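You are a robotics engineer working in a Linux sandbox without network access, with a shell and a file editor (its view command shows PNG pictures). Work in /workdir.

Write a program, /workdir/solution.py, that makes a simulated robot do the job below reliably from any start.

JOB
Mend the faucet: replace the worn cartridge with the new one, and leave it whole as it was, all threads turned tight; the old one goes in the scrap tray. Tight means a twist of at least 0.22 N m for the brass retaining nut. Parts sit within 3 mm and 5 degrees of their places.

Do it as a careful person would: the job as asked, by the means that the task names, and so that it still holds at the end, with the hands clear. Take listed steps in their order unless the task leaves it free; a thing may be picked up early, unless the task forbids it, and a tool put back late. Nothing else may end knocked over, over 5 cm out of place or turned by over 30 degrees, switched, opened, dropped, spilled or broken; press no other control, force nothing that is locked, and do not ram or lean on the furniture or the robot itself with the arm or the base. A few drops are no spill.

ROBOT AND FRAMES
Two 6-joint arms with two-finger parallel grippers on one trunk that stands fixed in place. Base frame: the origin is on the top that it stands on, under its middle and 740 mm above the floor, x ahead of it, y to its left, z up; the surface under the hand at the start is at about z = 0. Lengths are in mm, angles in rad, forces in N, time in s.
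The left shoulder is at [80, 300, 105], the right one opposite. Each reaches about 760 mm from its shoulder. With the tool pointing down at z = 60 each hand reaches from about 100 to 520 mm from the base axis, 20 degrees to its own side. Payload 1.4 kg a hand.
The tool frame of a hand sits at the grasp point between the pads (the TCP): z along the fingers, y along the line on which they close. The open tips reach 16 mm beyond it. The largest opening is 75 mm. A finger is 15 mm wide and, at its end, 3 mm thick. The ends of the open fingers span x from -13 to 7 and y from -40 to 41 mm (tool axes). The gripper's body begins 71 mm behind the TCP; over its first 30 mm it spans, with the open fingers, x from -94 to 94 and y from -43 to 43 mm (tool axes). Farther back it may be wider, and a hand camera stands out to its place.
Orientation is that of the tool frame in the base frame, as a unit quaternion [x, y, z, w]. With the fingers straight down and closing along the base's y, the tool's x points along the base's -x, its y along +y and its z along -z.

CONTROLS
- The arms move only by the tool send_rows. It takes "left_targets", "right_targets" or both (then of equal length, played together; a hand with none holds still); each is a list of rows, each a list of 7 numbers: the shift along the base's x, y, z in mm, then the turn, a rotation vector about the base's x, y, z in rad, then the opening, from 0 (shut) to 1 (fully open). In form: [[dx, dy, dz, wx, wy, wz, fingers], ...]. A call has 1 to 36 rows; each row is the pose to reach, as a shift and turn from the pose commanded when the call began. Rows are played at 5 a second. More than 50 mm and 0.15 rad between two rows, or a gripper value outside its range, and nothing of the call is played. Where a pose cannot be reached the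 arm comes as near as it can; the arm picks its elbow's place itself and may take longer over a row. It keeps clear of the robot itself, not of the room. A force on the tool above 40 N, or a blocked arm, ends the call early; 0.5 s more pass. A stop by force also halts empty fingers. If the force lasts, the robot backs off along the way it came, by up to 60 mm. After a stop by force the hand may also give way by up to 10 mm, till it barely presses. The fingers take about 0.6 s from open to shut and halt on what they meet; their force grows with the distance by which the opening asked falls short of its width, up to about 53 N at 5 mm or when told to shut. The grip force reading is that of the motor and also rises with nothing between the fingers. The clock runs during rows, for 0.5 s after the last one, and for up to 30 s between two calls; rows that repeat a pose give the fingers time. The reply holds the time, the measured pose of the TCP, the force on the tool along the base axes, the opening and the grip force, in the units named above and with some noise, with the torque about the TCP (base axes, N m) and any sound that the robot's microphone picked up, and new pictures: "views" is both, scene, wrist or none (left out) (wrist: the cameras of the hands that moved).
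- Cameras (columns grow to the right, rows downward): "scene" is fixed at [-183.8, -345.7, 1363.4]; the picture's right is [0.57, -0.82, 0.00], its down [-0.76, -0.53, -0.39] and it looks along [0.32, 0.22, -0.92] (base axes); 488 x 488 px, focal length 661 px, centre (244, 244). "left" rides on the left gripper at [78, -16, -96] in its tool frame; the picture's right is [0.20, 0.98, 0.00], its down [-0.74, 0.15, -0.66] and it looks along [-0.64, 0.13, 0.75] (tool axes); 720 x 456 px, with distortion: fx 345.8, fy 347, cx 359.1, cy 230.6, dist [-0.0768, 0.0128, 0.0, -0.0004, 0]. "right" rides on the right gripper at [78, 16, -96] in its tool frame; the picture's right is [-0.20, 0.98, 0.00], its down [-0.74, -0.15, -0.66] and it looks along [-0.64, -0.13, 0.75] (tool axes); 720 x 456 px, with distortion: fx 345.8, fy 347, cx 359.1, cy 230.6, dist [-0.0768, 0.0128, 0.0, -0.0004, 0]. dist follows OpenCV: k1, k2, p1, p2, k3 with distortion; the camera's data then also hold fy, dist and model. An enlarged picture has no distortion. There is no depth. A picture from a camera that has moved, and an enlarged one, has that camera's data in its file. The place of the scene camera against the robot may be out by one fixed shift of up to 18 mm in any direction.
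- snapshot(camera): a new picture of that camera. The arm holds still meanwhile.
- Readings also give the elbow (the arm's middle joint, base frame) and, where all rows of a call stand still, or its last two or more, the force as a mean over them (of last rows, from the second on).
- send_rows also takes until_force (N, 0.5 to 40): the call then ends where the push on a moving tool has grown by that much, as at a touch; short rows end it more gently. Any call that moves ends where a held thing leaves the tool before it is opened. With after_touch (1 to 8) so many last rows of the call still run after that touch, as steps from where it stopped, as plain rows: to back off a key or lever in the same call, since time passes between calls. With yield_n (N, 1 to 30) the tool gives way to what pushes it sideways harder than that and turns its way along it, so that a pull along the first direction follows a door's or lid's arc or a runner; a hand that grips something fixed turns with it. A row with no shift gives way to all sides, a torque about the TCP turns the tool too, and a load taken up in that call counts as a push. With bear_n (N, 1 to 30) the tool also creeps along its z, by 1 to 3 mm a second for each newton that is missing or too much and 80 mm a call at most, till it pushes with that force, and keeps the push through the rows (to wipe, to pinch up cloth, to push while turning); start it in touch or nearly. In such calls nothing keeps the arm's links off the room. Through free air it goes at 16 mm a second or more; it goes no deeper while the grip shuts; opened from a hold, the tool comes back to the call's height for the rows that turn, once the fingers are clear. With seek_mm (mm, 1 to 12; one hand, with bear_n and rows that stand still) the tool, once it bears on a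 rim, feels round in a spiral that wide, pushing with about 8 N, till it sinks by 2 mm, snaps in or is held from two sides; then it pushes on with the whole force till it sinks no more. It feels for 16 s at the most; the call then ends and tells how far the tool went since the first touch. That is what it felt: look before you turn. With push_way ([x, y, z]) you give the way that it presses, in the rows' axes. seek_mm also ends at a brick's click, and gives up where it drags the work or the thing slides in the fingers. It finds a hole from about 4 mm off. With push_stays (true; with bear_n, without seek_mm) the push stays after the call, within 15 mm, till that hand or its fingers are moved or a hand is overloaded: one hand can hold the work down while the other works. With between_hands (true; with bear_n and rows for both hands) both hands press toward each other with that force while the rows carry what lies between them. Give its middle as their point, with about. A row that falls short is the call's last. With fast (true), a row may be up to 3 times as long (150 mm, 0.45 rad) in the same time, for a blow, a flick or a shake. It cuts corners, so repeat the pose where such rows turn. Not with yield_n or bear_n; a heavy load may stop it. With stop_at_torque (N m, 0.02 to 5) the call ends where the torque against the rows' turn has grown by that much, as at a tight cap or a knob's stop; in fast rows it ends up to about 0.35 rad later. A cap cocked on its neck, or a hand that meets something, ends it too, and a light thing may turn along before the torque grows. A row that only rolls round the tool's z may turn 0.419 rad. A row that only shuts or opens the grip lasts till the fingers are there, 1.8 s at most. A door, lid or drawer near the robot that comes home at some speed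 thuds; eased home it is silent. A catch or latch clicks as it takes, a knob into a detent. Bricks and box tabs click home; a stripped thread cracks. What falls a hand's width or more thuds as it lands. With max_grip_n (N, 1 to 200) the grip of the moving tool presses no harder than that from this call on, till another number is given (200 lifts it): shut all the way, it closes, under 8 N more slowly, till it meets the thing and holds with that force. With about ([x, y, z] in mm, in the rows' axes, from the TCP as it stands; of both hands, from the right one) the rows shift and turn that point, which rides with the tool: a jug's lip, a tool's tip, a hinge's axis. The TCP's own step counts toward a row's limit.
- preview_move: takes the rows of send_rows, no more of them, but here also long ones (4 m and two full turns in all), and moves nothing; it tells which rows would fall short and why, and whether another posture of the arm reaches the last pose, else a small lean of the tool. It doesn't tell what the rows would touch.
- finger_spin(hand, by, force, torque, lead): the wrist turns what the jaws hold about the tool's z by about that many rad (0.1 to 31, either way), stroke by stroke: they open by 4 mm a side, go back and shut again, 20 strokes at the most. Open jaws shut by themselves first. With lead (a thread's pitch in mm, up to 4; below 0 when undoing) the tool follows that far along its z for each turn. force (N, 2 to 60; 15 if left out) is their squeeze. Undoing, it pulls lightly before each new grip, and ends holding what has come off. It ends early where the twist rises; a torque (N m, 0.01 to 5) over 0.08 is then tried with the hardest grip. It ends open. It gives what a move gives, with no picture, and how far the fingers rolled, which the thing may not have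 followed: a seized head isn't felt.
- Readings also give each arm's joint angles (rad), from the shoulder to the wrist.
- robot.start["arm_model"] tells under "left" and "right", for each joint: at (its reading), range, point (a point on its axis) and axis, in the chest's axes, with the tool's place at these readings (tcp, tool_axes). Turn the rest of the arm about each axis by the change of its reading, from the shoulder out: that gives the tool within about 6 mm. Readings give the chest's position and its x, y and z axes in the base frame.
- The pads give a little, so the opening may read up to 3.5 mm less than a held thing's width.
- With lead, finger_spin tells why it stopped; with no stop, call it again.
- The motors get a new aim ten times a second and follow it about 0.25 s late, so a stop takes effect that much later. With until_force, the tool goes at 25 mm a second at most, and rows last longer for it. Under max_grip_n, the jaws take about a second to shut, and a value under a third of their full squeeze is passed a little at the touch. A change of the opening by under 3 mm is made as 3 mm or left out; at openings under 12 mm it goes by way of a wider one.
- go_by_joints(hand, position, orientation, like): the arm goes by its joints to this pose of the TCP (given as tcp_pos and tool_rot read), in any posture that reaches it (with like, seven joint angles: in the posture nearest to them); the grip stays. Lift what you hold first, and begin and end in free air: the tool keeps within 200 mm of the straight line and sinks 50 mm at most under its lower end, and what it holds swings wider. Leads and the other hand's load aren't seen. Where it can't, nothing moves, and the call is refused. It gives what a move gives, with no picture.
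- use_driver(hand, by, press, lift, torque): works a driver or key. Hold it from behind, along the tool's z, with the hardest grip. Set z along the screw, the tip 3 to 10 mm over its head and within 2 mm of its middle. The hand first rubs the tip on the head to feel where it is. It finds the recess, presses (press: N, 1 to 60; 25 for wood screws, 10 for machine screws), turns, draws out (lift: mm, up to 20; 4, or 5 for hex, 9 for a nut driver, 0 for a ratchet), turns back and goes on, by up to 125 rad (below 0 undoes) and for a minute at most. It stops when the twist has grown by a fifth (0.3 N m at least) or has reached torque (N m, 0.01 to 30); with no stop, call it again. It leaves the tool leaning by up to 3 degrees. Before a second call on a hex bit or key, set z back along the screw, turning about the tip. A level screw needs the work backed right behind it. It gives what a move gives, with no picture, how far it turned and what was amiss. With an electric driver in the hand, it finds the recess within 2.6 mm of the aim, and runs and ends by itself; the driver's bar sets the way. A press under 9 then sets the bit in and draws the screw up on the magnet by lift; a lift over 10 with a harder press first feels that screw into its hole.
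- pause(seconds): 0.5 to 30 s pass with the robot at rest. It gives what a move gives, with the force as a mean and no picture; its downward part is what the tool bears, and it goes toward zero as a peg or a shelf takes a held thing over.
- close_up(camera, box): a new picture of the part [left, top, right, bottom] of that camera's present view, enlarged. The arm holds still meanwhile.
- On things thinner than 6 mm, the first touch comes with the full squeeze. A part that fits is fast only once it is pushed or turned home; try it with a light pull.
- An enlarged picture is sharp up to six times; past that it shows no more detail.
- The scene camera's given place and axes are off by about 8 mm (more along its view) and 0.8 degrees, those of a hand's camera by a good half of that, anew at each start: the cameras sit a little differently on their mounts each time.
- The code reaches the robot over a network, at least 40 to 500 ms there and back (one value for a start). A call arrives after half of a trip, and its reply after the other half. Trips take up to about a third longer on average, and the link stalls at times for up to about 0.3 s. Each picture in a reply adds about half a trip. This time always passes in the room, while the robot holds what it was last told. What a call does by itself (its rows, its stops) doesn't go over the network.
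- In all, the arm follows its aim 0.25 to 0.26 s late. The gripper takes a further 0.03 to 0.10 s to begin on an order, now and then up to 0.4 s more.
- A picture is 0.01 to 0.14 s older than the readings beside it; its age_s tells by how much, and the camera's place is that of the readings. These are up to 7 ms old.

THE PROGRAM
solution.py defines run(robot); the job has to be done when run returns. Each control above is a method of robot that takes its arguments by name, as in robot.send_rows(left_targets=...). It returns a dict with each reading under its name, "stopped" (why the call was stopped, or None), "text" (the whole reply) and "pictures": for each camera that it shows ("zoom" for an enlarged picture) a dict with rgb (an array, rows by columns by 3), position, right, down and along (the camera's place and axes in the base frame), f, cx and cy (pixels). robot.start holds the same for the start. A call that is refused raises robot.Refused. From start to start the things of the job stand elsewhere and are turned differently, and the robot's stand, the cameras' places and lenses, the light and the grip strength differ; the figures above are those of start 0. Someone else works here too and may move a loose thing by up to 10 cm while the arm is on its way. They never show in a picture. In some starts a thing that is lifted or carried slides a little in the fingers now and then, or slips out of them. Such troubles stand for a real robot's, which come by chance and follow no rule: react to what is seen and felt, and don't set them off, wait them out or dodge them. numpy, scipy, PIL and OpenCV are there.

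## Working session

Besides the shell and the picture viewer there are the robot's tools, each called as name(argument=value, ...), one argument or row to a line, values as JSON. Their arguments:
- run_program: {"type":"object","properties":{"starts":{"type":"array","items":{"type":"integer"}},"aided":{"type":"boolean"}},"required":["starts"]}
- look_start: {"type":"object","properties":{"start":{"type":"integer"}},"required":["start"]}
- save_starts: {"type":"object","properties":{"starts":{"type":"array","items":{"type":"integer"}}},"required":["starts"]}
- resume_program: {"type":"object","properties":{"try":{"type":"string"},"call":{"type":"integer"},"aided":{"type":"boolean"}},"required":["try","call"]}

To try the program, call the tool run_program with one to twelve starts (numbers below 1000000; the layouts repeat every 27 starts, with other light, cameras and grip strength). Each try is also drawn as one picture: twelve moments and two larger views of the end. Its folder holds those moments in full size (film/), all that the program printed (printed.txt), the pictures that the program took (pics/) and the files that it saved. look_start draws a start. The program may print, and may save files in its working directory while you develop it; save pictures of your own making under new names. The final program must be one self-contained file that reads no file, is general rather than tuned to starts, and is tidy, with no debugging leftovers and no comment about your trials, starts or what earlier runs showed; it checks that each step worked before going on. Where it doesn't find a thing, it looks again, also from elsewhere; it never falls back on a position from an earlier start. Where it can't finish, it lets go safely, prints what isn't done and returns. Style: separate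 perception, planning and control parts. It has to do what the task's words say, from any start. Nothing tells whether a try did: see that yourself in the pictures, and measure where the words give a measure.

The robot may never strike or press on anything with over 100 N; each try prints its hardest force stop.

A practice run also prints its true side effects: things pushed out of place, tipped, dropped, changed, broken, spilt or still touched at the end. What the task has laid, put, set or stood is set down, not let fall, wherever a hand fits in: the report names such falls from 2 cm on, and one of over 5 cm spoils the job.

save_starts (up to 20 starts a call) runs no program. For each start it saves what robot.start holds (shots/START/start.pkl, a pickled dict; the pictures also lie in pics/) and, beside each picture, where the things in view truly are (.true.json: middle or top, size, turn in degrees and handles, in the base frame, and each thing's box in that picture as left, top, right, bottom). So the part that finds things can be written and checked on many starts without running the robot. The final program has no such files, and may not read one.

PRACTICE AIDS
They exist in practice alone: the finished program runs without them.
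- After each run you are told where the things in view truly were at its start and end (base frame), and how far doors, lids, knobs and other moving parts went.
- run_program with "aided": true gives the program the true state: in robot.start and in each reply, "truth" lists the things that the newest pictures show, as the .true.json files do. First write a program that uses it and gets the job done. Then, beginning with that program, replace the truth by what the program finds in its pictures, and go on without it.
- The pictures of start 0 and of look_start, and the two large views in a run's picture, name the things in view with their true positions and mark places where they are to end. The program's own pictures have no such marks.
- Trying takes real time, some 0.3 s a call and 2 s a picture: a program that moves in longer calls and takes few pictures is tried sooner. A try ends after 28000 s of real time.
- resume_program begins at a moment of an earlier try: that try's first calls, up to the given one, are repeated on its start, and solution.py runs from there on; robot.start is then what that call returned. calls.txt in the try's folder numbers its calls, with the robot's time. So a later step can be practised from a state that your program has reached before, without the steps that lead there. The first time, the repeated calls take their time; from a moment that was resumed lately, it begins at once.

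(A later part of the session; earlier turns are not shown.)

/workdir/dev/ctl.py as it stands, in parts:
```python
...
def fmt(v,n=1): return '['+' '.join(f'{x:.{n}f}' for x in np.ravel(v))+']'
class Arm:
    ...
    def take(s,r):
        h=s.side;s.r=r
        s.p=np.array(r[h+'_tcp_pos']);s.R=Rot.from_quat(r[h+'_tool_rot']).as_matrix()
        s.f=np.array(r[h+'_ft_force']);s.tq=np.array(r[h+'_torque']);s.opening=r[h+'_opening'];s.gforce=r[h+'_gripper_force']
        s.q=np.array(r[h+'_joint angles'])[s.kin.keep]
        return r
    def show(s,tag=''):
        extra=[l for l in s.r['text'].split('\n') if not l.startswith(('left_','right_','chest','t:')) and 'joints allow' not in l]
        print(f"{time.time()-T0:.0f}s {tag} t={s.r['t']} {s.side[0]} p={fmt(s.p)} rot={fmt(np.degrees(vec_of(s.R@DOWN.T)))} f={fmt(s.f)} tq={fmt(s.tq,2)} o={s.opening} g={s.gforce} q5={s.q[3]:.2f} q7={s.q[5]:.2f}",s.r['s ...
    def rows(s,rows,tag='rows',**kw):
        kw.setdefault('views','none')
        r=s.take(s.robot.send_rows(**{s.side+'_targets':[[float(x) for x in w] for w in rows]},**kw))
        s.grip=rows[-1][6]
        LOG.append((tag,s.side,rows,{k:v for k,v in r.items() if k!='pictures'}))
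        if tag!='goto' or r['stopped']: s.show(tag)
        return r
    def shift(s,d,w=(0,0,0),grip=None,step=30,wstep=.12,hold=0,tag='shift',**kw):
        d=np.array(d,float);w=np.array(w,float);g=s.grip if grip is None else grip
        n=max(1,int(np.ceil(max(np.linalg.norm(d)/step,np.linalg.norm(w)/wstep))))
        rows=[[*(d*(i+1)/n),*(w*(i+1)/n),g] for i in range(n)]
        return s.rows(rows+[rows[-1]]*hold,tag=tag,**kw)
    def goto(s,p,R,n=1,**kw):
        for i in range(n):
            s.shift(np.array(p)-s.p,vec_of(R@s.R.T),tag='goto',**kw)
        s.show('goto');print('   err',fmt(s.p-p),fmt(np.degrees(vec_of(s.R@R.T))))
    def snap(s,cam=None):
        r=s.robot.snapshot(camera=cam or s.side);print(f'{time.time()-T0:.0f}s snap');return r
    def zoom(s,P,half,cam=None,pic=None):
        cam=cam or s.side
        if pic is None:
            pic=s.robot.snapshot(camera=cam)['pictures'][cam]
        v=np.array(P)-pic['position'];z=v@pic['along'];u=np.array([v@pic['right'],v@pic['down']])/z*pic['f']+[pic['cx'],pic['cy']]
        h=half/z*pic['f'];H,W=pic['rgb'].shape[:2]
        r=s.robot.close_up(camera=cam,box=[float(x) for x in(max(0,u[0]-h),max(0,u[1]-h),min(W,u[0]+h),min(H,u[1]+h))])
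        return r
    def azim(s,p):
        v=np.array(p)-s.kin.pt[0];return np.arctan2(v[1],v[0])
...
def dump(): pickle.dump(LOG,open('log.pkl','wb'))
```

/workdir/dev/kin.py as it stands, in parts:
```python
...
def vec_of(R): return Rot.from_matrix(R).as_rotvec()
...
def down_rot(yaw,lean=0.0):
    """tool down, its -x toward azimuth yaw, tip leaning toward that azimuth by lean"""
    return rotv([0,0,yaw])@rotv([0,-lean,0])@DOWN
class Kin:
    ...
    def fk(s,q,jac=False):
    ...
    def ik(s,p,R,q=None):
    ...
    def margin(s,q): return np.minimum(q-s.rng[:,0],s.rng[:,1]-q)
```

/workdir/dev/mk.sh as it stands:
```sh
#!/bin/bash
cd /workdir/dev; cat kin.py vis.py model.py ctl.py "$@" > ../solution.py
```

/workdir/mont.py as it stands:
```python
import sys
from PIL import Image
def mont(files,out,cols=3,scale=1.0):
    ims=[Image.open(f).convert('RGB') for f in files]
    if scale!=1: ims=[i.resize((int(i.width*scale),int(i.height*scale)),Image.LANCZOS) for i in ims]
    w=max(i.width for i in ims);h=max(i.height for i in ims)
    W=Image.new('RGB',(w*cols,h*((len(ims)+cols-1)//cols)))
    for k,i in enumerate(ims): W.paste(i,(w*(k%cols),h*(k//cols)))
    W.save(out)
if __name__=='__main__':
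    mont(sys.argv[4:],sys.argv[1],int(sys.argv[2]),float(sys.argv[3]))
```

View /workdir/v.png

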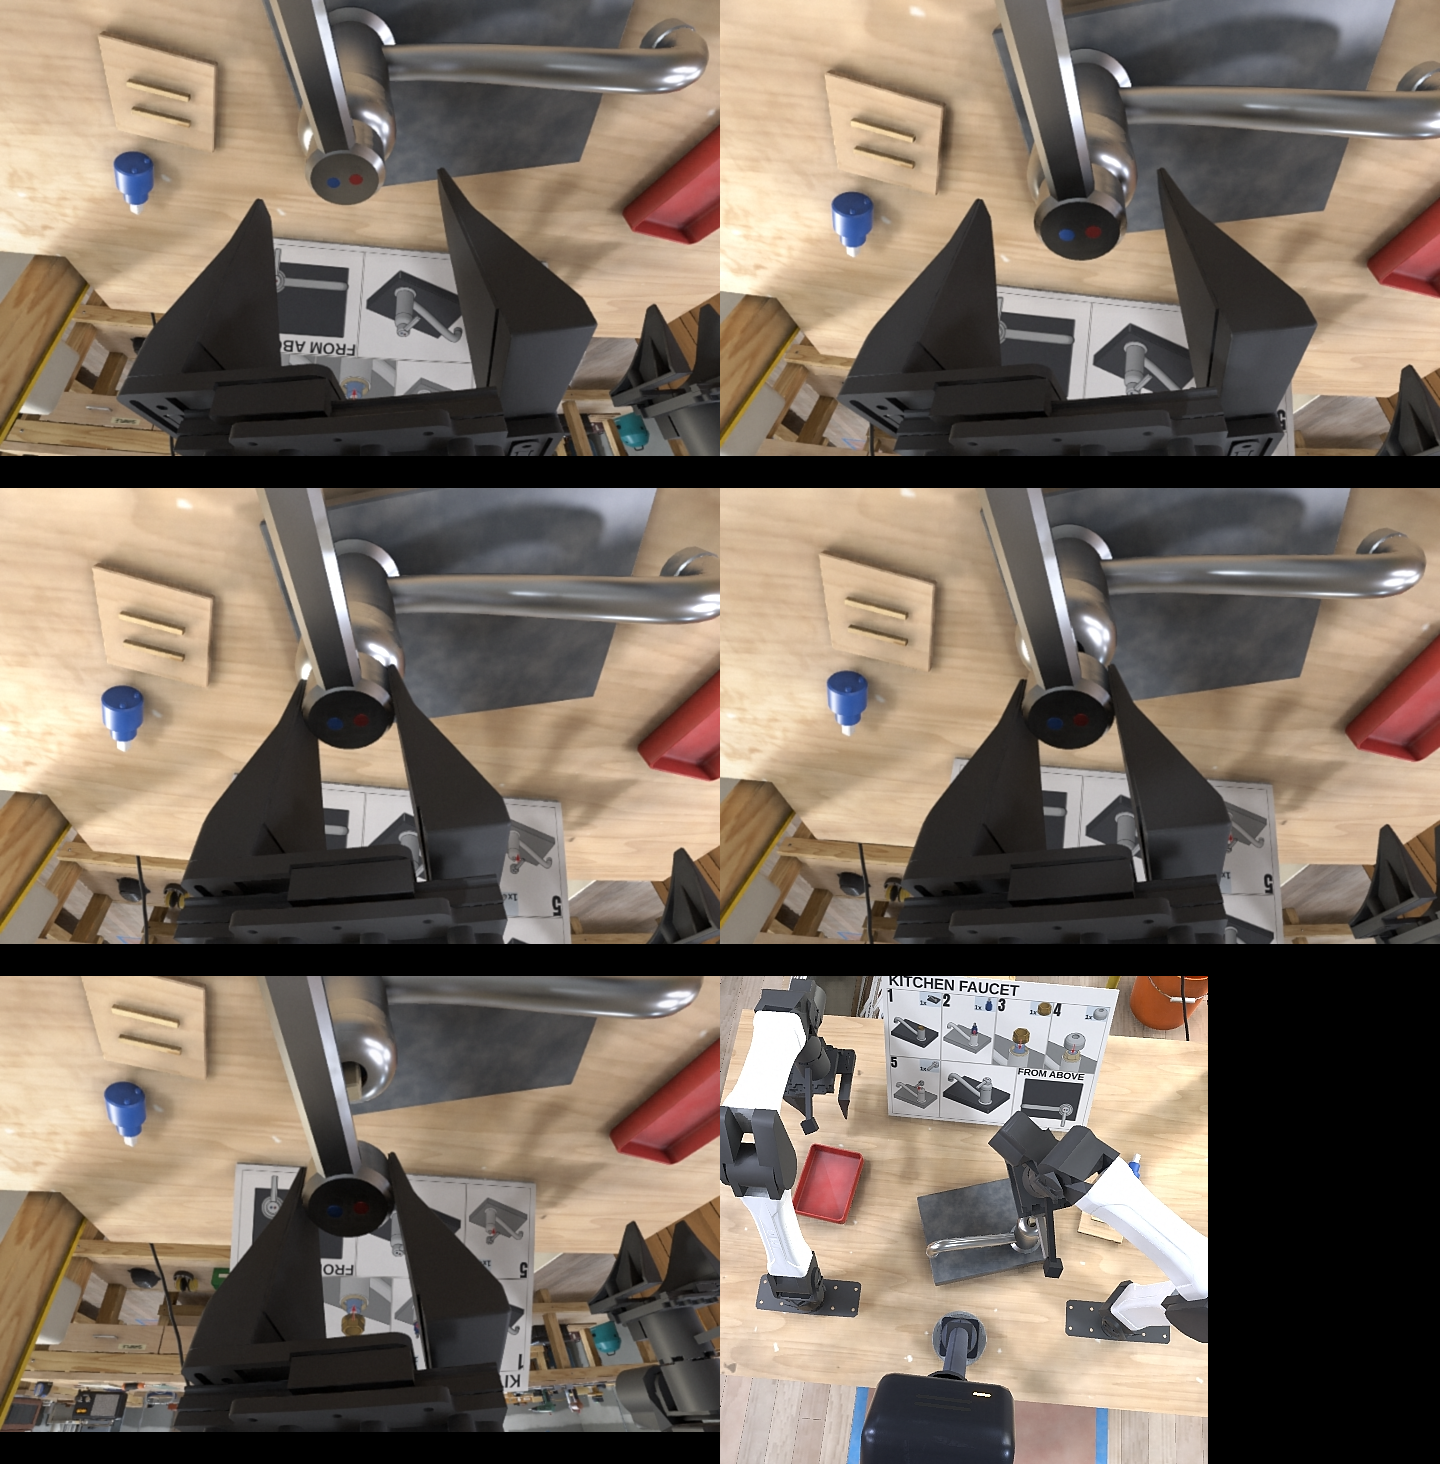

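```bash
cd /workdir/dev; cat ../runs/005_start4/calls.txt | tail -3; cat > e3.py <<'E'
def spin(A,**kw):
    A.take(A.robot.finger_spin(hand=A.side,**kw));A.show('spin '+str(kw))
def run(robot):
    A=Arm(robot,'right')
    b=np.array([202,-111.,0]);az=np.radians(17)
    P=np.array([290,-410,0.]);a2=A.azim(P)
    A.goto(P+[0,0,190],down_rot(a2,.2),step=45,wstep=.14)
    A.goto(P+[0,0,35],down_rot(a2,0),step=45)
    A.shift([0,0,-30],step=5,until_force=4)
    A.shift([0,0,0],grip=.8)
    A.shift([0,0,40]);A.snap()
    az=A.azim(b)
    A.goto(P+[0,0,200],down_rot(a2,.3),step=45,grip=1)
    A.goto(b+[0,0,200],down_rot(az,.2),step=45,wstep=.14)
    A.goto(b+[0,0,175],down_rot(az,0))
    pic=A.snap()['pictures']['right'];A.zoom(b+[0,0,135],45,pic=pic)
    c=np.array([202,-113.2,0])
    A.goto(c+[0,0,134],down_rot(az,0),n=2)
    A.snap()
    A.shift([0,0,0],grip=0)
    A.snap()
    spin(A,by=-6.3,force=30,lead=-1.5)
    A.snap()
    dump()
E
./mk.sh e3.py
```

```text
19 23.9 s send_rows
20 24.3 s snapshot
21 24.8 s snapshot
```

resume_program(
  try="runs/005_start4",
  call=19,
)

```text
start 4: the program ran to its end; ended at 71 s after 18 calls; force stops 0; side effects: faucet dome is still touched; picture: runs/006_start4/film.png
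truly, at the start (base frame, mm): old kitchen faucet middle [219.0, -30.0, 64.0], turned -73.0 degrees; new cartridge middle [367.0, -324.0, 18.0], turned 73.0 degrees; chrome dome middle [202.0, -111.0, 129.0], turned -73.0 degrees; faucet lever middle [170.0, -121.0, 155.0], turned -73.0 degrees; faucet scrap top [288.0, 294.0, 4.0], turned -98.0 degrees; scrap tray middle [288.0, 294.0, 15.0], turned -98.0 degrees; spare part board middle [267.0, -270.0, 8.0], turned -101.0 degrees; leaflet middle [550.0, -20.0, 133.0], turned -91.0 degrees; work light cord middle [819.0, -436.0, 52.0]
truly, at the end (base frame, mm): old kitchen faucet middle [219.0, -30.0, 64.0], turned -73.0 degrees; new cartridge middle [367.0, -324.0, 18.0], turned 73.0 degrees; brass retaining nut middle [202.0, -111.0, 122.0], turned -73.0 degrees; chrome dome middle [202.0, -110.0, 129.0], turned -23.0 degrees; faucet lever middle [261.0, -400.0, 9.0], turned -115.0 degrees; worn cartridge middle [202.0, -111.0, 117.0], turned -73.0 degrees; faucet scrap top [288.0, 294.0, 4.0], turned -98.0 degrees; scrap tray middle [288.0, 294.0, 15.0], turned -98.0 degrees; leaflet middle [550.0, -20.0, 133.0], turned -91.0 degrees
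134s goto t=26.2 r p=[287.1 -408.2 193.3] rot=[-2.9 -12.0 -25.9] f=[-2.2 2.1 -3.8] tq=[-0.03 0.01 -0.04] o=34.6 g=58.5 q5=1.39 q7=0.01  
   err [-2.9 1.8 3.3] [-0.5 -0.7 -0.5]
142s goto t=27.9 r p=[295.0 -414.0 40.0] rot=[-0.2 -1.3 -25.7] f=[-1.4 1.9 0.4] tq=[0.01 0.07 -0.05] o=34.6 g=59.5 q5=0.97 q7=-0.00  
   err [5.0 -4.0 5.0] [-0.5 -1.2 -0.1]
152s shift t=30.0 r p=[293.6 -413.0 16.4] rot=[-0.2 -1.3 -25.7] f=[-0.6 0.4 0.4] tq=[0.02 -0.02 -0.05] o=34.6 g=59.9 q5=0.87 q7=-0.01 stopped in row 6 (right hand): the force on the tool changed by as much as was asked; the commanded pose now lies on the row's line, as far along as the tool got stopped in row 6 (right hand): the force on the tool changed by as much as was asked; the commanded pose now lies on the row's line, as far along as the tool got
156s shift t=31.3 r p=[292.7 -414.9 17.0] rot=[-0.9 -1.0 -25.4] f=[-0.7 0.5 -0.5] tq=[-0.06 -0.02 0.04] o=59.7 g=0.1 q5=0.87 q7=-0.01  
160s shift t=32.6 r p=[290.7 -411.8 49.4] rot=[-0.1 0.1 -25.5] f=[-1.6 0.5 -1.9] tq=[-0.05 -0.03 0.05] o=59.7 g=0.0 q5=1.03 q7=-0.01  
162s snap
167s goto t=34.8 r p=[291.3 -409.5 200.1] rot=[-3.8 -17.3 -25.1] f=[-1.0 0.2 -2.5] tq=[-0.05 -0.07 0.02] o=74.7 g=0.0 q5=1.33 q7=-0.00  
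   err [1.3 0.5 0.1] [-0.1 -0.4 0.3]
175s goto t=37.6 r p=[201.9 -114.2 206.0] rot=[5.7 -10.8 51.9] f=[0.0 -1.0 -0.8] tq=[-0.01 0.00 0.00] o=74.7 g=0.0 q5=1.46 q7=0.00  
   err [-0.1 -3.2 6.0] [0.5 0.1 -0.9]
179s goto t=39.0 r p=[204.0 -108.4 175.4] rot=[0.2 -0.6 53.0] f=[0.0 -0.9 -0.2] tq=[-0.01 -0.03 -0.03] o=74.7 g=0.0 q5=1.51 q7=0.00  
   err [2.0 2.6 0.4] [0.5 -0.4 -0.1]
182s snap
193s goto t=42.5 r p=[201.0 -112.9 134.3] rot=[0.0 0.0 53.5] f=[1.8 2.2 2.3] tq=[-0.07 0.02 0.03] o=74.7 g=0.0 q5=1.35 q7=-0.01  
   err [-1.0 0.3 0.3] [0.0 0.0 0.4]
196s snap
209s shift t=44.9 r p=[200.8 -113.8 133.9] rot=[0.2 -0.1 53.4] f=[0.2 0.5 1.2] tq=[0.00 0.10 -0.04] o=48.7 g=59.5 q5=1.35 q7=-0.01  
215s snap
360s spin {'by': -6.3, 'force': 30, 'lead': -1.5} t=70.6 r p=[201.3 -110.0 133.6] rot=[1.9 -0.1 80.2] f=[-0.7 -0.6 -0.1] tq=[0.04 0.00 -0.02] o=48.2 g=56.5 q5=1.34 q7=-0.41 it has come off its thread and is still held heard: pop | fingers rolled: -1.466 | strokes: 3 | stopped: it has come off its thread and is still held
365s snap
```

```bash
cd /workdir; d=$(ls -d runs/* | tail -1); echo $d; ls $d/pics/*png; cat $d/calls.txt | tail -8; python3 mont.py v.png 2 1 $(ls $d/pics/*png | tail -n 6)
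```

```text
runs/006_start4
runs/006_start4/pics/031_right.png
runs/006_start4/pics/037_right.png
runs/006_start4/pics/038_zoom.png
runs/006_start4/pics/041_right.png
runs/006_start4/pics/044_right.png
runs/006_start4/pics/047_right.png
30 39.9 s close_up
31 41.4 s send_rows
32 42.5 s send_rows
33 42.8 s snapshot
34 44.9 s send_rows
35 45.3 s snapshot
36 70.6 s finger_spin
37 71.0 s snapshot
```

View /workdir/v.png

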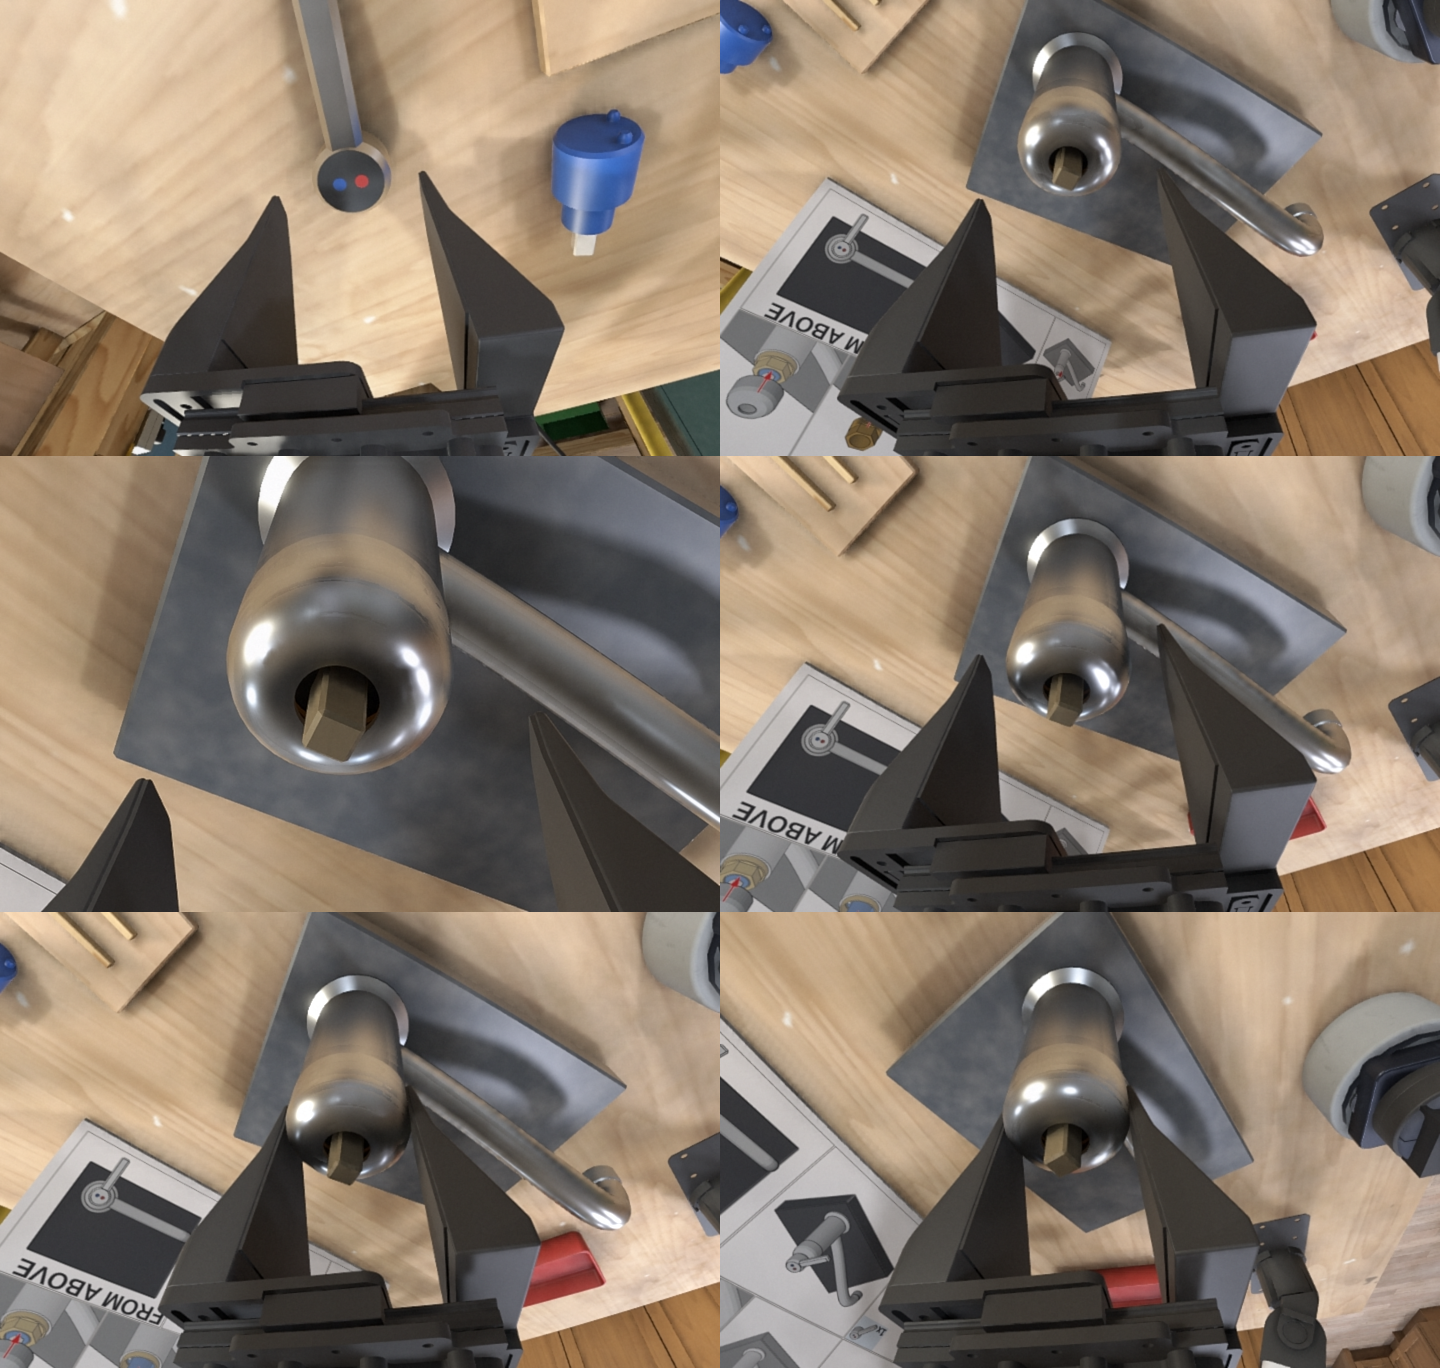

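```bash
cd /workdir/dev; sed -i "s/s.r\['stopped'\] or '',' | '.join(extra))/' | '.join(extra)[:260])/" ctl.py; cat > e4.py <<'E'
def spin(A,**kw):
    A.take(A.robot.finger_spin(hand=A.side,**kw));A.show('spin '+str(kw))
def run(robot):
    A=Arm(robot,'right')
    b=np.array([202,-111.,0]);az=A.azim(b)
    A.shift([0,0,7],step=3.5)
    A.shift([0,0,7],step=3.5)
    A.snap()
    A.shift([0,0,32],step=8)
    A.snap()
    A.goto(b+[0,0,205],down_rot(az,.2))
    P=np.array([200,-470,0.]);a2=A.azim(P)
    A.goto(P+[0,0,180],down_rot(a2,.1),step=45,wstep=.14)
    A.goto(P+[0,0,35],down_rot(a2,0),step=45)
    A.shift([0,0,-30],step=5,until_force=4)
    A.shift([0,0,0],grip=1)
    A.shift([0,0,40]);A.snap()
    A.goto(P+[0,0,200],down_rot(a2,.2),step=45,grip=1)
    A.goto(b+[0,0,200],down_rot(az,.2),step=45,wstep=.14)
    A.goto(b+[0,0,172],down_rot(az,0))
    pic=A.snap()['pictures']['right'];A.zoom(b+[0,0,130],40,pic=pic)
    L=Arm(robot,'left')
    L.goto([260,150,200],down_rot(-.8,.4),step=45,wstep=.14)
    a3=L.azim(b)
    L.goto(b+[0,0,120]-90*np.array([np.cos(a3),np.sin(a3),0]),down_rot(a3,.9),step=45,wstep=.14) if False else None
    dump()
E
./mk.sh e4.py
```

```text
(no output)
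```

resume_program(
  try="runs/006_start4",
  call=35,
  aided=true,
)

```text
start 4: the program crashed; ended at 68 s after 17 calls; force stops 0; side effects: none; picture: runs/007_start4/film.png
truly, at the start (base frame, mm): old kitchen faucet middle [219.0, -30.0, 64.0], turned -73.0 degrees; new cartridge middle [367.0, -324.0, 18.0], turned 73.0 degrees; chrome dome middle [202.0, -111.0, 129.0], turned -73.0 degrees; faucet lever middle [170.0, -121.0, 155.0], turned -73.0 degrees; faucet scrap top [288.0, 294.0, 4.0], turned -98.0 degrees; scrap tray middle [288.0, 294.0, 15.0], turned -98.0 degrees; spare part board middle [267.0, -270.0, 8.0], turned -101.0 degrees; leaflet middle [550.0, -20.0, 133.0], turned -91.0 degrees; work light cord middle [819.0, -436.0, 52.0]
truly, at the end (base frame, mm): old kitchen faucet middle [219.0, -30.0, 64.0], turned -73.0 degrees; new cartridge middle [367.0, -324.0, 18.0], turned 73.0 degrees; brass retaining nut middle [202.0, -111.0, 122.0], turned -73.0 degrees; chrome dome middle [195.0, -470.0, 14.0], turned -176.0 degrees; faucet lever middle [261.0, -400.0, 9.0], turned -115.0 degrees; worn cartridge middle [202.0, -111.0, 117.0], turned -73.0 degrees; faucet scrap top [288.0, 294.0, 4.0], turned -98.0 degrees; scrap tray middle [288.0, 294.0, 15.0], turned -98.0 degrees; spare part board middle [267.0, -270.0, 8.0], turned -101.0 degrees; leaflet middle [550.0, -20.0, 133.0], turned -91.0 degrees
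 end (1 is at the shoulder); short by 19.0 mm and 0.087 rad)
   err [8.2 185.2 12.4] [-1.0 -4.1 52.7]
152s goto t=56.7 r p=[192.9 -464.6 34.6] rot=[1.1 0.8 -49.8] f=[-0.6 1.4 -1.0] tq=[0.05 -0.03 0.03] o=48.6 g=59.5 q5=0.96 q7=-0.03 
   err [-7.1 5.4 -0.4] [1.3 0.3 0.7]
161s shift t=58.7 r p=[196.0 -469.8 19.8] rot=[0.8 -0.1 -50.1] f=[0.4 -0.9 -0.3] tq=[0.02 0.03 0.03] o=48.6 g=59.5 q5=0.89 q7=-0.03 stopped in row 6 (right hand): the force on the tool changed by as much as was asked; the commanded pose now lies on the row's line, as far along as the tool got
167s shift t=60.0 r p=[195.8 -469.7 19.8] rot=[0.8 0.0 -50.2] f=[0.1 0.4 -0.3] tq=[0.00 -0.04 0.01] o=74.6 g=0.0 q5=0.89 q7=-0.02 
169s shift t=61.2 r p=[194.4 -467.7 55.1] rot=[1.2 0.8 -50.3] f=[-0.5 1.3 -1.8] tq=[-0.05 -0.03 0.01] o=74.6 g=0.0 q5=1.05 q7=-0.02 
171s snap
175s goto t=63.4 r p=[200.4 -473.0 200.7] rot=[-5.0 -10.8 -50.3] f=[-0.8 1.8 -1.3] tq=[-0.05 -0.01 -0.01] o=74.6 g=0.0 q5=1.45 q7=-0.01 
   err [0.4 -3.0 0.7] [0.0 -0.1 0.1]
180s goto t=65.3 r p=[205.5 -343.9 204.0] rot=[-1.7 -13.1 -13.1] f=[0.9 -1.6 2.0] tq=[0.03 -0.06 0.04] o=74.6 g=0.0 q5=1.52 q7=-0.06 right hand out of reach, approached as far as the arm can: row 5 (row 5: joint 4 at its end (1 is at the shoulder); short by 9.0 mm and 0.052 rad)
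   err [3.5 -232.9 4.0] [0.4 -1.8 -66.3]
182s goto t=66.5 r p=[205.4 -306.9 197.0] rot=[-0.9 -11.6 -3.1] f=[1.1 -1.0 0.8] tq=[0.00 -0.03 0.05] o=74.6 g=0.1 q5=1.52 q7=0.02 right hand out of reach, approached as far as the arm can: row 2 (row 2: joint 4 at its end (1 is at the shoulder); short by 12.0 mm and 0.052 rad)
   err [3.4 -195.9 25.0] [4.5 -11.2 -56.0]
186s snap
Traceback (most recent call last):
  File "solution.py", line 142, in run
    pic=A.snap()['pictures']['right'];A.zoom(b+[0,0,130],40,pic=pic)
                                      ~~~~~~^^^^^^^^^^^^^^^^^^^^^^^^
  File "solution.py", line 116, in zoom
    r=s.robot.close_up(camera=cam,box=[float(x) for x in(max(0,u[0]-h),max(0,u[1]-h),min(W,u[0]+h),min(H,u[1]+h))])
Refused: 769.390723599147 is not a number from 0 to 720
```

```bash
cd /workdir; d=$(ls -d runs/* | tail -1); echo $d; ls $d/pics/*png; cat $d/calls.txt | tail -8; python3 mont.py v.png 2 1 $(ls $d/pics/*png | tail -n 5)
```

```text
runs/007_start4
runs/007_start4/pics/046_right.png
runs/007_start4/pics/049_right.png
runs/007_start4/pics/052_right.png
runs/007_start4/pics/060_right.png
runs/007_start4/pics/065_right.png
44 58.7 s send_rows
45 60.0 s send_rows
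46 61.2 s send_rows
47 61.6 s snapshot
48 63.4 s send_rows
49 65.3 s send_rows
50 66.5 s send_rows
51 66.9 s snapshot
```

View /workdir/v.png

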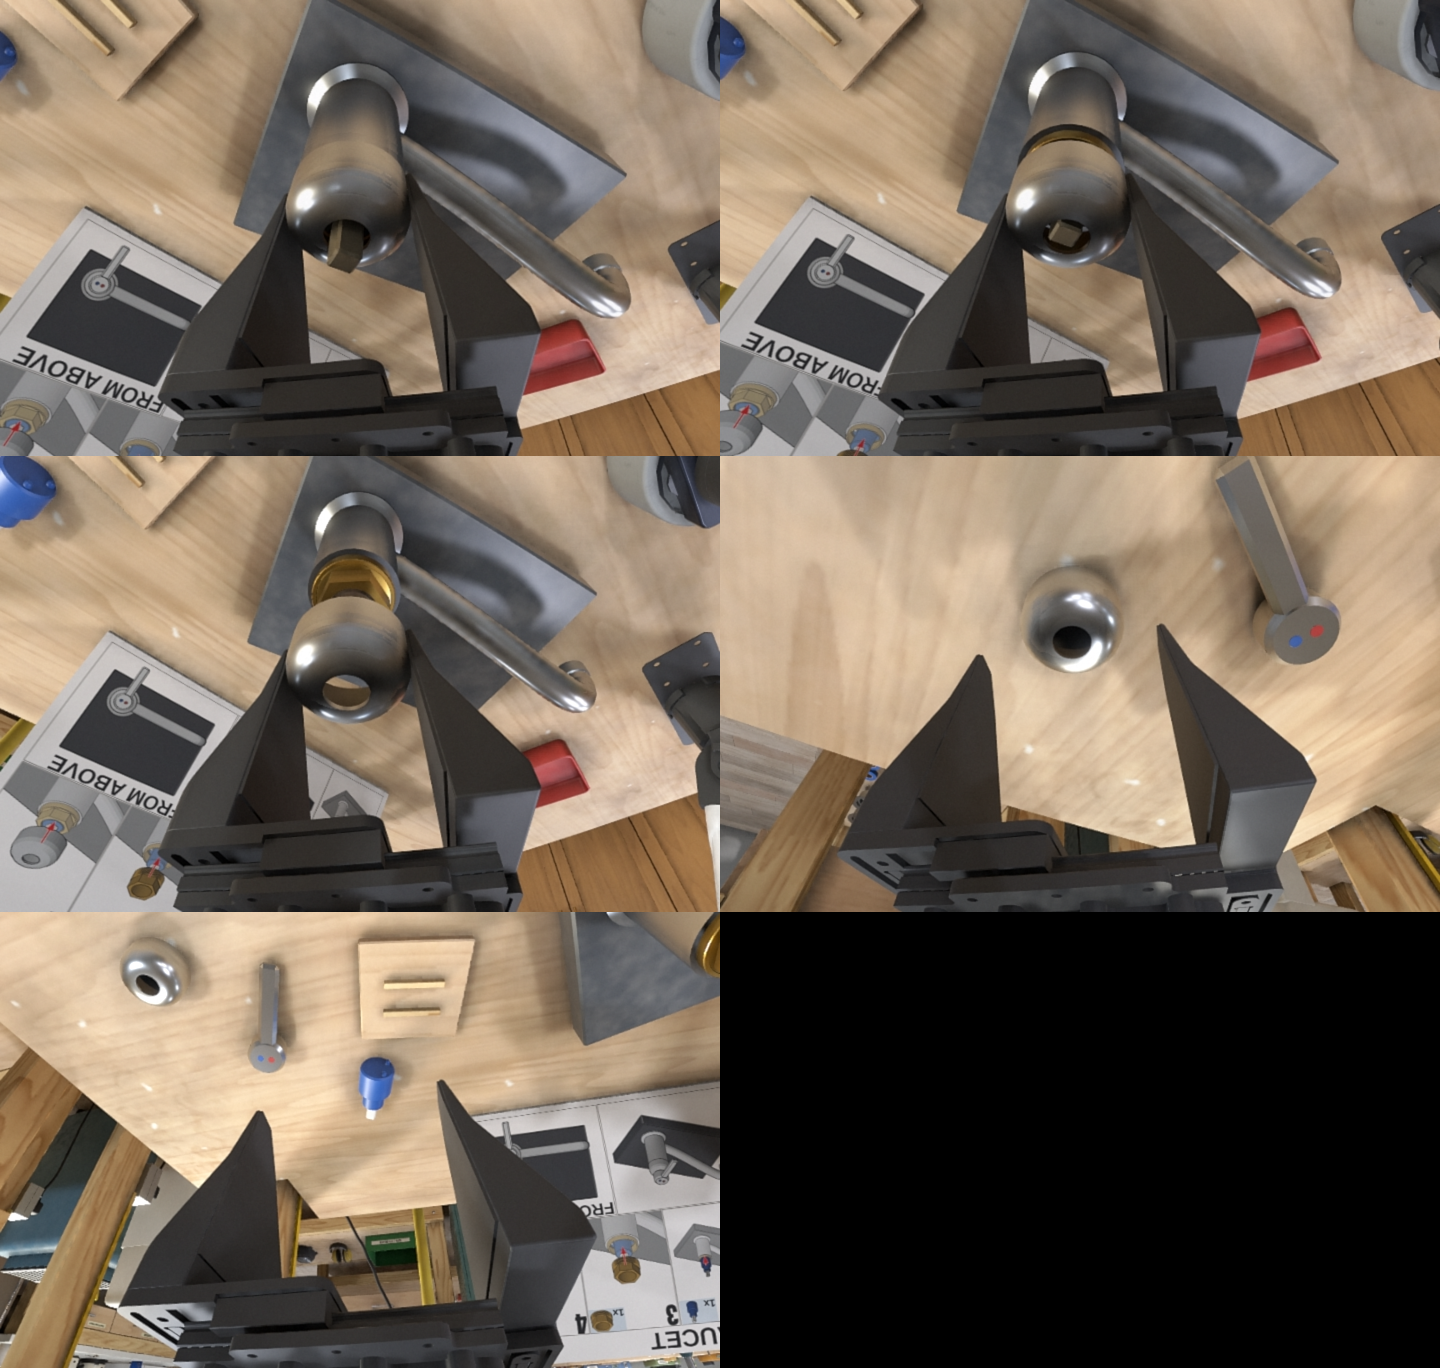

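```bash
cd /workdir/dev; head -8 ../runs/007_start4/printed.txt | cut -c1-200; cat >> ctl.py <<'E'
def travel(s,p,R,grip=None,**kw):
    g=s.grip if grip is None else grip
    q1,e=s.kin.ik(np.array(p,float),R);q0,_=s.kin.ik(s.p,s.R,s.q)
    if e>1 or s.kin.margin(q1).min()<0: print('UNREACH',e,fmt(s.kin.margin(q1),2))
    for n in range(1,37):
        P=[s.kin.fk(q0+(q1-q0)*i/n) for i in range(n+1)]
        if all(np.linalg.norm(b[0]-a[0])<46 and np.linalg.norm(vec_of(b[1]@a[1].T))<.135 for a,b in zip(P,P[1:])):break
    s.rows([[*(a-P[0][0]),*vec_of(b@P[0][1].T),g] for a,b in P[1:]],tag='travel',**kw)
Arm.travel=travel
def spin(A,**kw):
    A.take(A.robot.finger_spin(hand=A.side,**kw));A.show('spin '+str(kw))
def roll(A,a,dz=0,grip=None,step=.4,**kw):
    n=int(np.ceil(abs(a)/step));g=A.grip if grip is None else grip;z=A.R[:,2]
    A.rows([[*(-z*dz*(i+1)/n),*(z*a*(i+1)/n),g] for i in range(n)],tag=f'roll {a:.2f}',**kw)
def tr(r,*names):
    for t in r.get('truth',[]):
        if any(n in t['name'] for n in names): print('    T',t['name'],t['centre'],t['size'],t['yaw'],t['tilt'],t['foot_top_z'])
E
cat > e5.py <<'E'
def run(robot):
    A=Arm(robot,'right')
    b=np.array([202,-111.,0]);az=A.azim(b)
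    A.travel([280,-300,220],down_rot(0,.3))
    A.travel(b+[0,0,205],down_rot(az,.2))
    A.goto(b+[0,0,170],down_rot(az,0))
    r=A.snap();pic=r['pictures']['right'];A.zoom(b+[0,0,130],40,pic=pic);tr(r,'nut','worn')
    c=np.array([202,-112.5,0])
    az=np.radians(17+30)
    A.goto(c+[0,0,137],down_rot(az,0),n=2)
    r=A.snap();pic=r['pictures']['right'];A.zoom(b+[0,0,130],40,pic=pic)
    A.shift([0,0,0],grip=0)
    A.snap()
    roll(A,-1.5,step=.14,stop_at_torque=1.5)
    r=A.snap();tr(r,'nut','worn','faucet')
    dump()
E
./mk.sh e5.py
```

```text
102s shift t=46.7 r p=[201.1 -113.3 138.0] rot=[0.2 -0.2 53.4] f=[-0.7 -0.3 -1.1] tq=[-0.03 -0.04 0.02] o=48.6 g=59.2 q5=1.36 q7=-0.01 heard: pop
108s shift t=48.0 r p=[201.9 -112.7 145.6] rot=[0.4 -0.5 53.4] f=[-0.5 0.5 -0.4] tq=[0.03 -0.02 -0.04] o=48.6 g=59.8 q5=1.39 q7=-0.01 
111s snap
118s shift t=50.1 r p=[201.7 -113.2 179.0] rot=[0.6 -1.0 53.4] f=[-1.4 -2.5 -2.7] tq=[0.02 0.01 0.00] o=48.6 g=59.9 q5=1.51 q7=-0.01 
122s snap
129s goto t=51.9 r p=[200.4 -112.7 202.7] rot=[4.8 -8.8 53.3] f=[1.0 0.7 -0.9] tq=[-0.04 -0.01 0.07] o=48.6 g=59.5 q5=1.48 q7=-0.01 
   err [-1.6 -1.7 -2.3] [-1.3 1.3 0.4]
141s goto t=54.2 r p=[208.2 -284.8 192.4] rot=[0.9 -9.8 2.2] f=[0.7 0.6 -0.2] tq=[-0.05 -0.03 -0.04] o=48.6 g=59.5 q5=1.52 q7=0.04 right hand out of reach, approached as far as the arm can: row 7 (row
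```

resume_program(
  try="runs/007_start4",
  call=48,
  aided=true,
)

```text
start 4: the program crashed; ended at 81 s after 13 calls; force stops 0; side effects: faucet body is still touched; picture: runs/008_start4/film.png
truly, at the start (base frame, mm): old kitchen faucet middle [219.0, -30.0, 64.0], turned -73.0 degrees; new cartridge middle [367.0, -324.0, 18.0], turned 73.0 degrees; chrome dome middle [202.0, -111.0, 129.0], turned -73.0 degrees; faucet lever middle [170.0, -121.0, 155.0], turned -73.0 degrees; faucet scrap top [288.0, 294.0, 4.0], turned -98.0 degrees; scrap tray middle [288.0, 294.0, 15.0], turned -98.0 degrees; spare part board middle [267.0, -270.0, 8.0], turned -101.0 degrees; leaflet middle [550.0, -20.0, 133.0], turned -91.0 degrees; work light cord middle [819.0, -436.0, 52.0]
truly, at the end (base frame, mm): old kitchen faucet middle [219.0, -30.0, 64.0], turned -73.0 degrees; new cartridge middle [367.0, -324.0, 18.0], turned 73.0 degrees; brass retaining nut middle [202.0, -111.0, 122.0], turned -73.0 degrees; faucet lever middle [261.0, -400.0, 9.0], turned -115.0 degrees; worn cartridge middle [202.0, -111.0, 117.0], turned -73.0 degrees; faucet scrap top [288.0, 294.0, 4.0], turned -98.0 degrees; scrap tray middle [288.0, 294.0, 15.0], turned -98.0 degrees; spare part board middle [267.0, -270.0, 8.0], turned -101.0 degrees; leaflet middle [550.0, -20.0, 133.0], turned -91.0 degrees
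71s travel t=65.7 r p=[277.6 -299.4 219.2] rot=[-0.1 -16.8 0.2] f=[1.0 -0.7 0.0] tq=[-0.02 0.00 0.08] o=74.6 g=0.1 q5=1.45 q7=0.00 
76s travel t=68.0 r p=[203.7 -112.7 209.9] rot=[5.9 -11.9 52.3] f=[-0.4 -2.1 -3.6] tq=[0.06 0.04 0.05] o=74.6 g=0.2 q5=1.46 q7=-0.00 
78s goto t=69.2 r p=[203.5 -108.9 175.2] rot=[0.2 -1.5 53.1] f=[-0.2 -1.9 -0.4] tq=[0.06 0.04 0.03] o=74.6 g=0.1 q5=1.50 q7=0.01 
   err [1.5 2.1 5.2] [0.9 -1.2 -0.0]
81s snap
    T brass retaining nut [202.0, -111.0, 122.0] [38.0, 38.0, 22.0] -73.0 0 [111.0, 133.0]
    T worn cartridge [202.0, -111.0, 117.0] [34.0, 34.0, 79.0] -73.0 0 [77.0, 156.0]
87s goto t=72.8 r p=[202.3 -112.6 132.8] rot=[-0.1 0.9 46.9] f=[1.0 2.1 0.5] tq=[-0.06 0.00 0.01] o=74.6 g=0.0 q5=1.36 q7=0.09 
   err [0.3 -0.1 -4.2] [-0.5 0.8 -0.1]
89s snap
98s shift t=75.9 r p=[201.9 -112.4 133.1] rot=[-0.1 0.9 46.5] f=[0.5 1.5 1.7] tq=[-0.16 -0.05 0.09] o=42.5 g=60.4 q5=1.36 q7=0.09 
101s snap
117s roll -1.50 t=80.2 r p=[193.4 -87.5 132.6] rot=[7.4 -3.0 110.5] f=[-0.3 0.5 0.6] tq=[0.06 0.00 0.00] o=0.0 g=45.9 q5=1.30 q7=-0.85 stopped in row 9 (right hand): the held thing left the tool; the commanded pose is now the measured one
120s snap
    T old kitchen faucet [219.0, -30.0, 64.0] [245.0, 180.0, 127.0] -73.0 0 [0.0, 127.0]
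    T brass retaining nut [202.0, -111.0, 122.0] [38.0, 38.0, 22.0] -73.0 0 [111.0, 133.0]
    T faucet lever [261.0, -400.0, 9.0] [36.0, 103.0, 23.0] -115.0 10 [-12.0, 29.0]
    T worn cartridge [202.0, -111.0, 117.0] [34.0, 34.0, 79.0] -73.0 0 [77.0, 156.0]
Traceback (most recent call last):
  File "solution.py", line 153, in run
    r=A.snap();tr(r,'nut','worn','faucet')
               ~~^^^^^^^^^^^^^^^^^^^^^^^^^
  File "solution.py", line 138, in tr
    if any(n in t['name'] for n in names): print('    T',t['name'],t['centre'],t['size'],t['yaw'],t['tilt'],t['foot_top_z'])
                                                                   ~^^^^^^^^^^
KeyError: 'centre'
```

```bash
cd /workdir; d=$(ls -d runs/* | tail -1); echo $d; cat $d/printed.txt | cut -c1-300; cat $d/calls.txt | tail -5; python3 mont.py v.png 2 1 $(ls $d/pics/*png | tail -n 6)
```

```text
runs/008_start4
71s travel t=65.7 r p=[277.6 -299.4 219.2] rot=[-0.1 -16.8 0.2] f=[1.0 -0.7 0.0] tq=[-0.02 0.00 0.08] o=74.6 g=0.1 q5=1.45 q7=0.00 
76s travel t=68.0 r p=[203.7 -112.7 209.9] rot=[5.9 -11.9 52.3] f=[-0.4 -2.1 -3.6] tq=[0.06 0.04 0.05] o=74.6 g=0.2 q5=1.46 q7=-0.00 
78s goto t=69.2 r p=[203.5 -108.9 175.2] rot=[0.2 -1.5 53.1] f=[-0.2 -1.9 -0.4] tq=[0.06 0.04 0.03] o=74.6 g=0.1 q5=1.50 q7=0.01 
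   err [1.5 2.1 5.2] [0.9 -1.2 -0.0]
81s snap
    T brass retaining nut [202.0, -111.0, 122.0] [38.0, 38.0, 22.0] -73.0 0 [111.0, 133.0]
    T worn cartridge [202.0, -111.0, 117.0] [34.0, 34.0, 79.0] -73.0 0 [77.0, 156.0]
87s goto t=72.8 r p=[202.3 -112.6 132.8] rot=[-0.1 0.9 46.9] f=[1.0 2.1 0.5] tq=[-0.06 0.00 0.01] o=74.6 g=0.0 q5=1.36 q7=0.09 
   err [0.3 -0.1 -4.2] [-0.5 0.8 -0.1]
89s snap
98s shift t=75.9 r p=[201.9 -112.4 133.1] rot=[-0.1 0.9 46.5] f=[0.5 1.5 1.7] tq=[-0.16 -0.05 0.09] o=42.5 g=60.4 q5=1.36 q7=0.09 
101s snap
117s roll -1.50 t=80.2 r p=[193.4 -87.5 132.6] rot=[7.4 -3.0 110.5] f=[-0.3 0.5 0.6] tq=[0.06 0.00 0.00] o=0.0 g=45.9 q5=1.30 q7=-0.85 stopped in row 9 (right hand): the held thing left the tool; the commanded pose is now the measured one
120s snap
    T old kitchen faucet [219.0, -30.0, 64.0] [245.0, 180.0, 127.0] -73.0 0 [0.0, 127.0]
    T brass retaining nut [202.0, -111.0, 122.0] [38.0, 38.0, 22.0] -73.0 0 [111.0, 133.0]
    T faucet lever [261.0, -400.0, 9.0] [36.0, 103.0, 23.0] -115.0 10 [-12.0, 29.0]
    T worn cartridge [202.0, -111.0, 117.0] [34.0, 34.0, 79.0] -73.0 0 [77.0, 156.0]
Traceback (most recent call last):
  File "solution.py", line 153, in run
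    r=A.snap();tr(r,'nut','worn','faucet')
               ~~^^^^^^^^^^^^^^^^^^^^^^^^^
  File "solution.py", line 138, in tr
    if any(n in t['name'] for n in names): print('    T',t['name'],t['centre'],t['size'],t['yaw'],t['tilt'],t['foot_top_z'])
                                                                   ~^^^^^^^^^^
KeyError: 'centre'
57 73.7 s close_up
58 75.9 s send_rows
59 76.2 s snapshot
60 80.2 s send_rows
61 80.6 s snapshot
```

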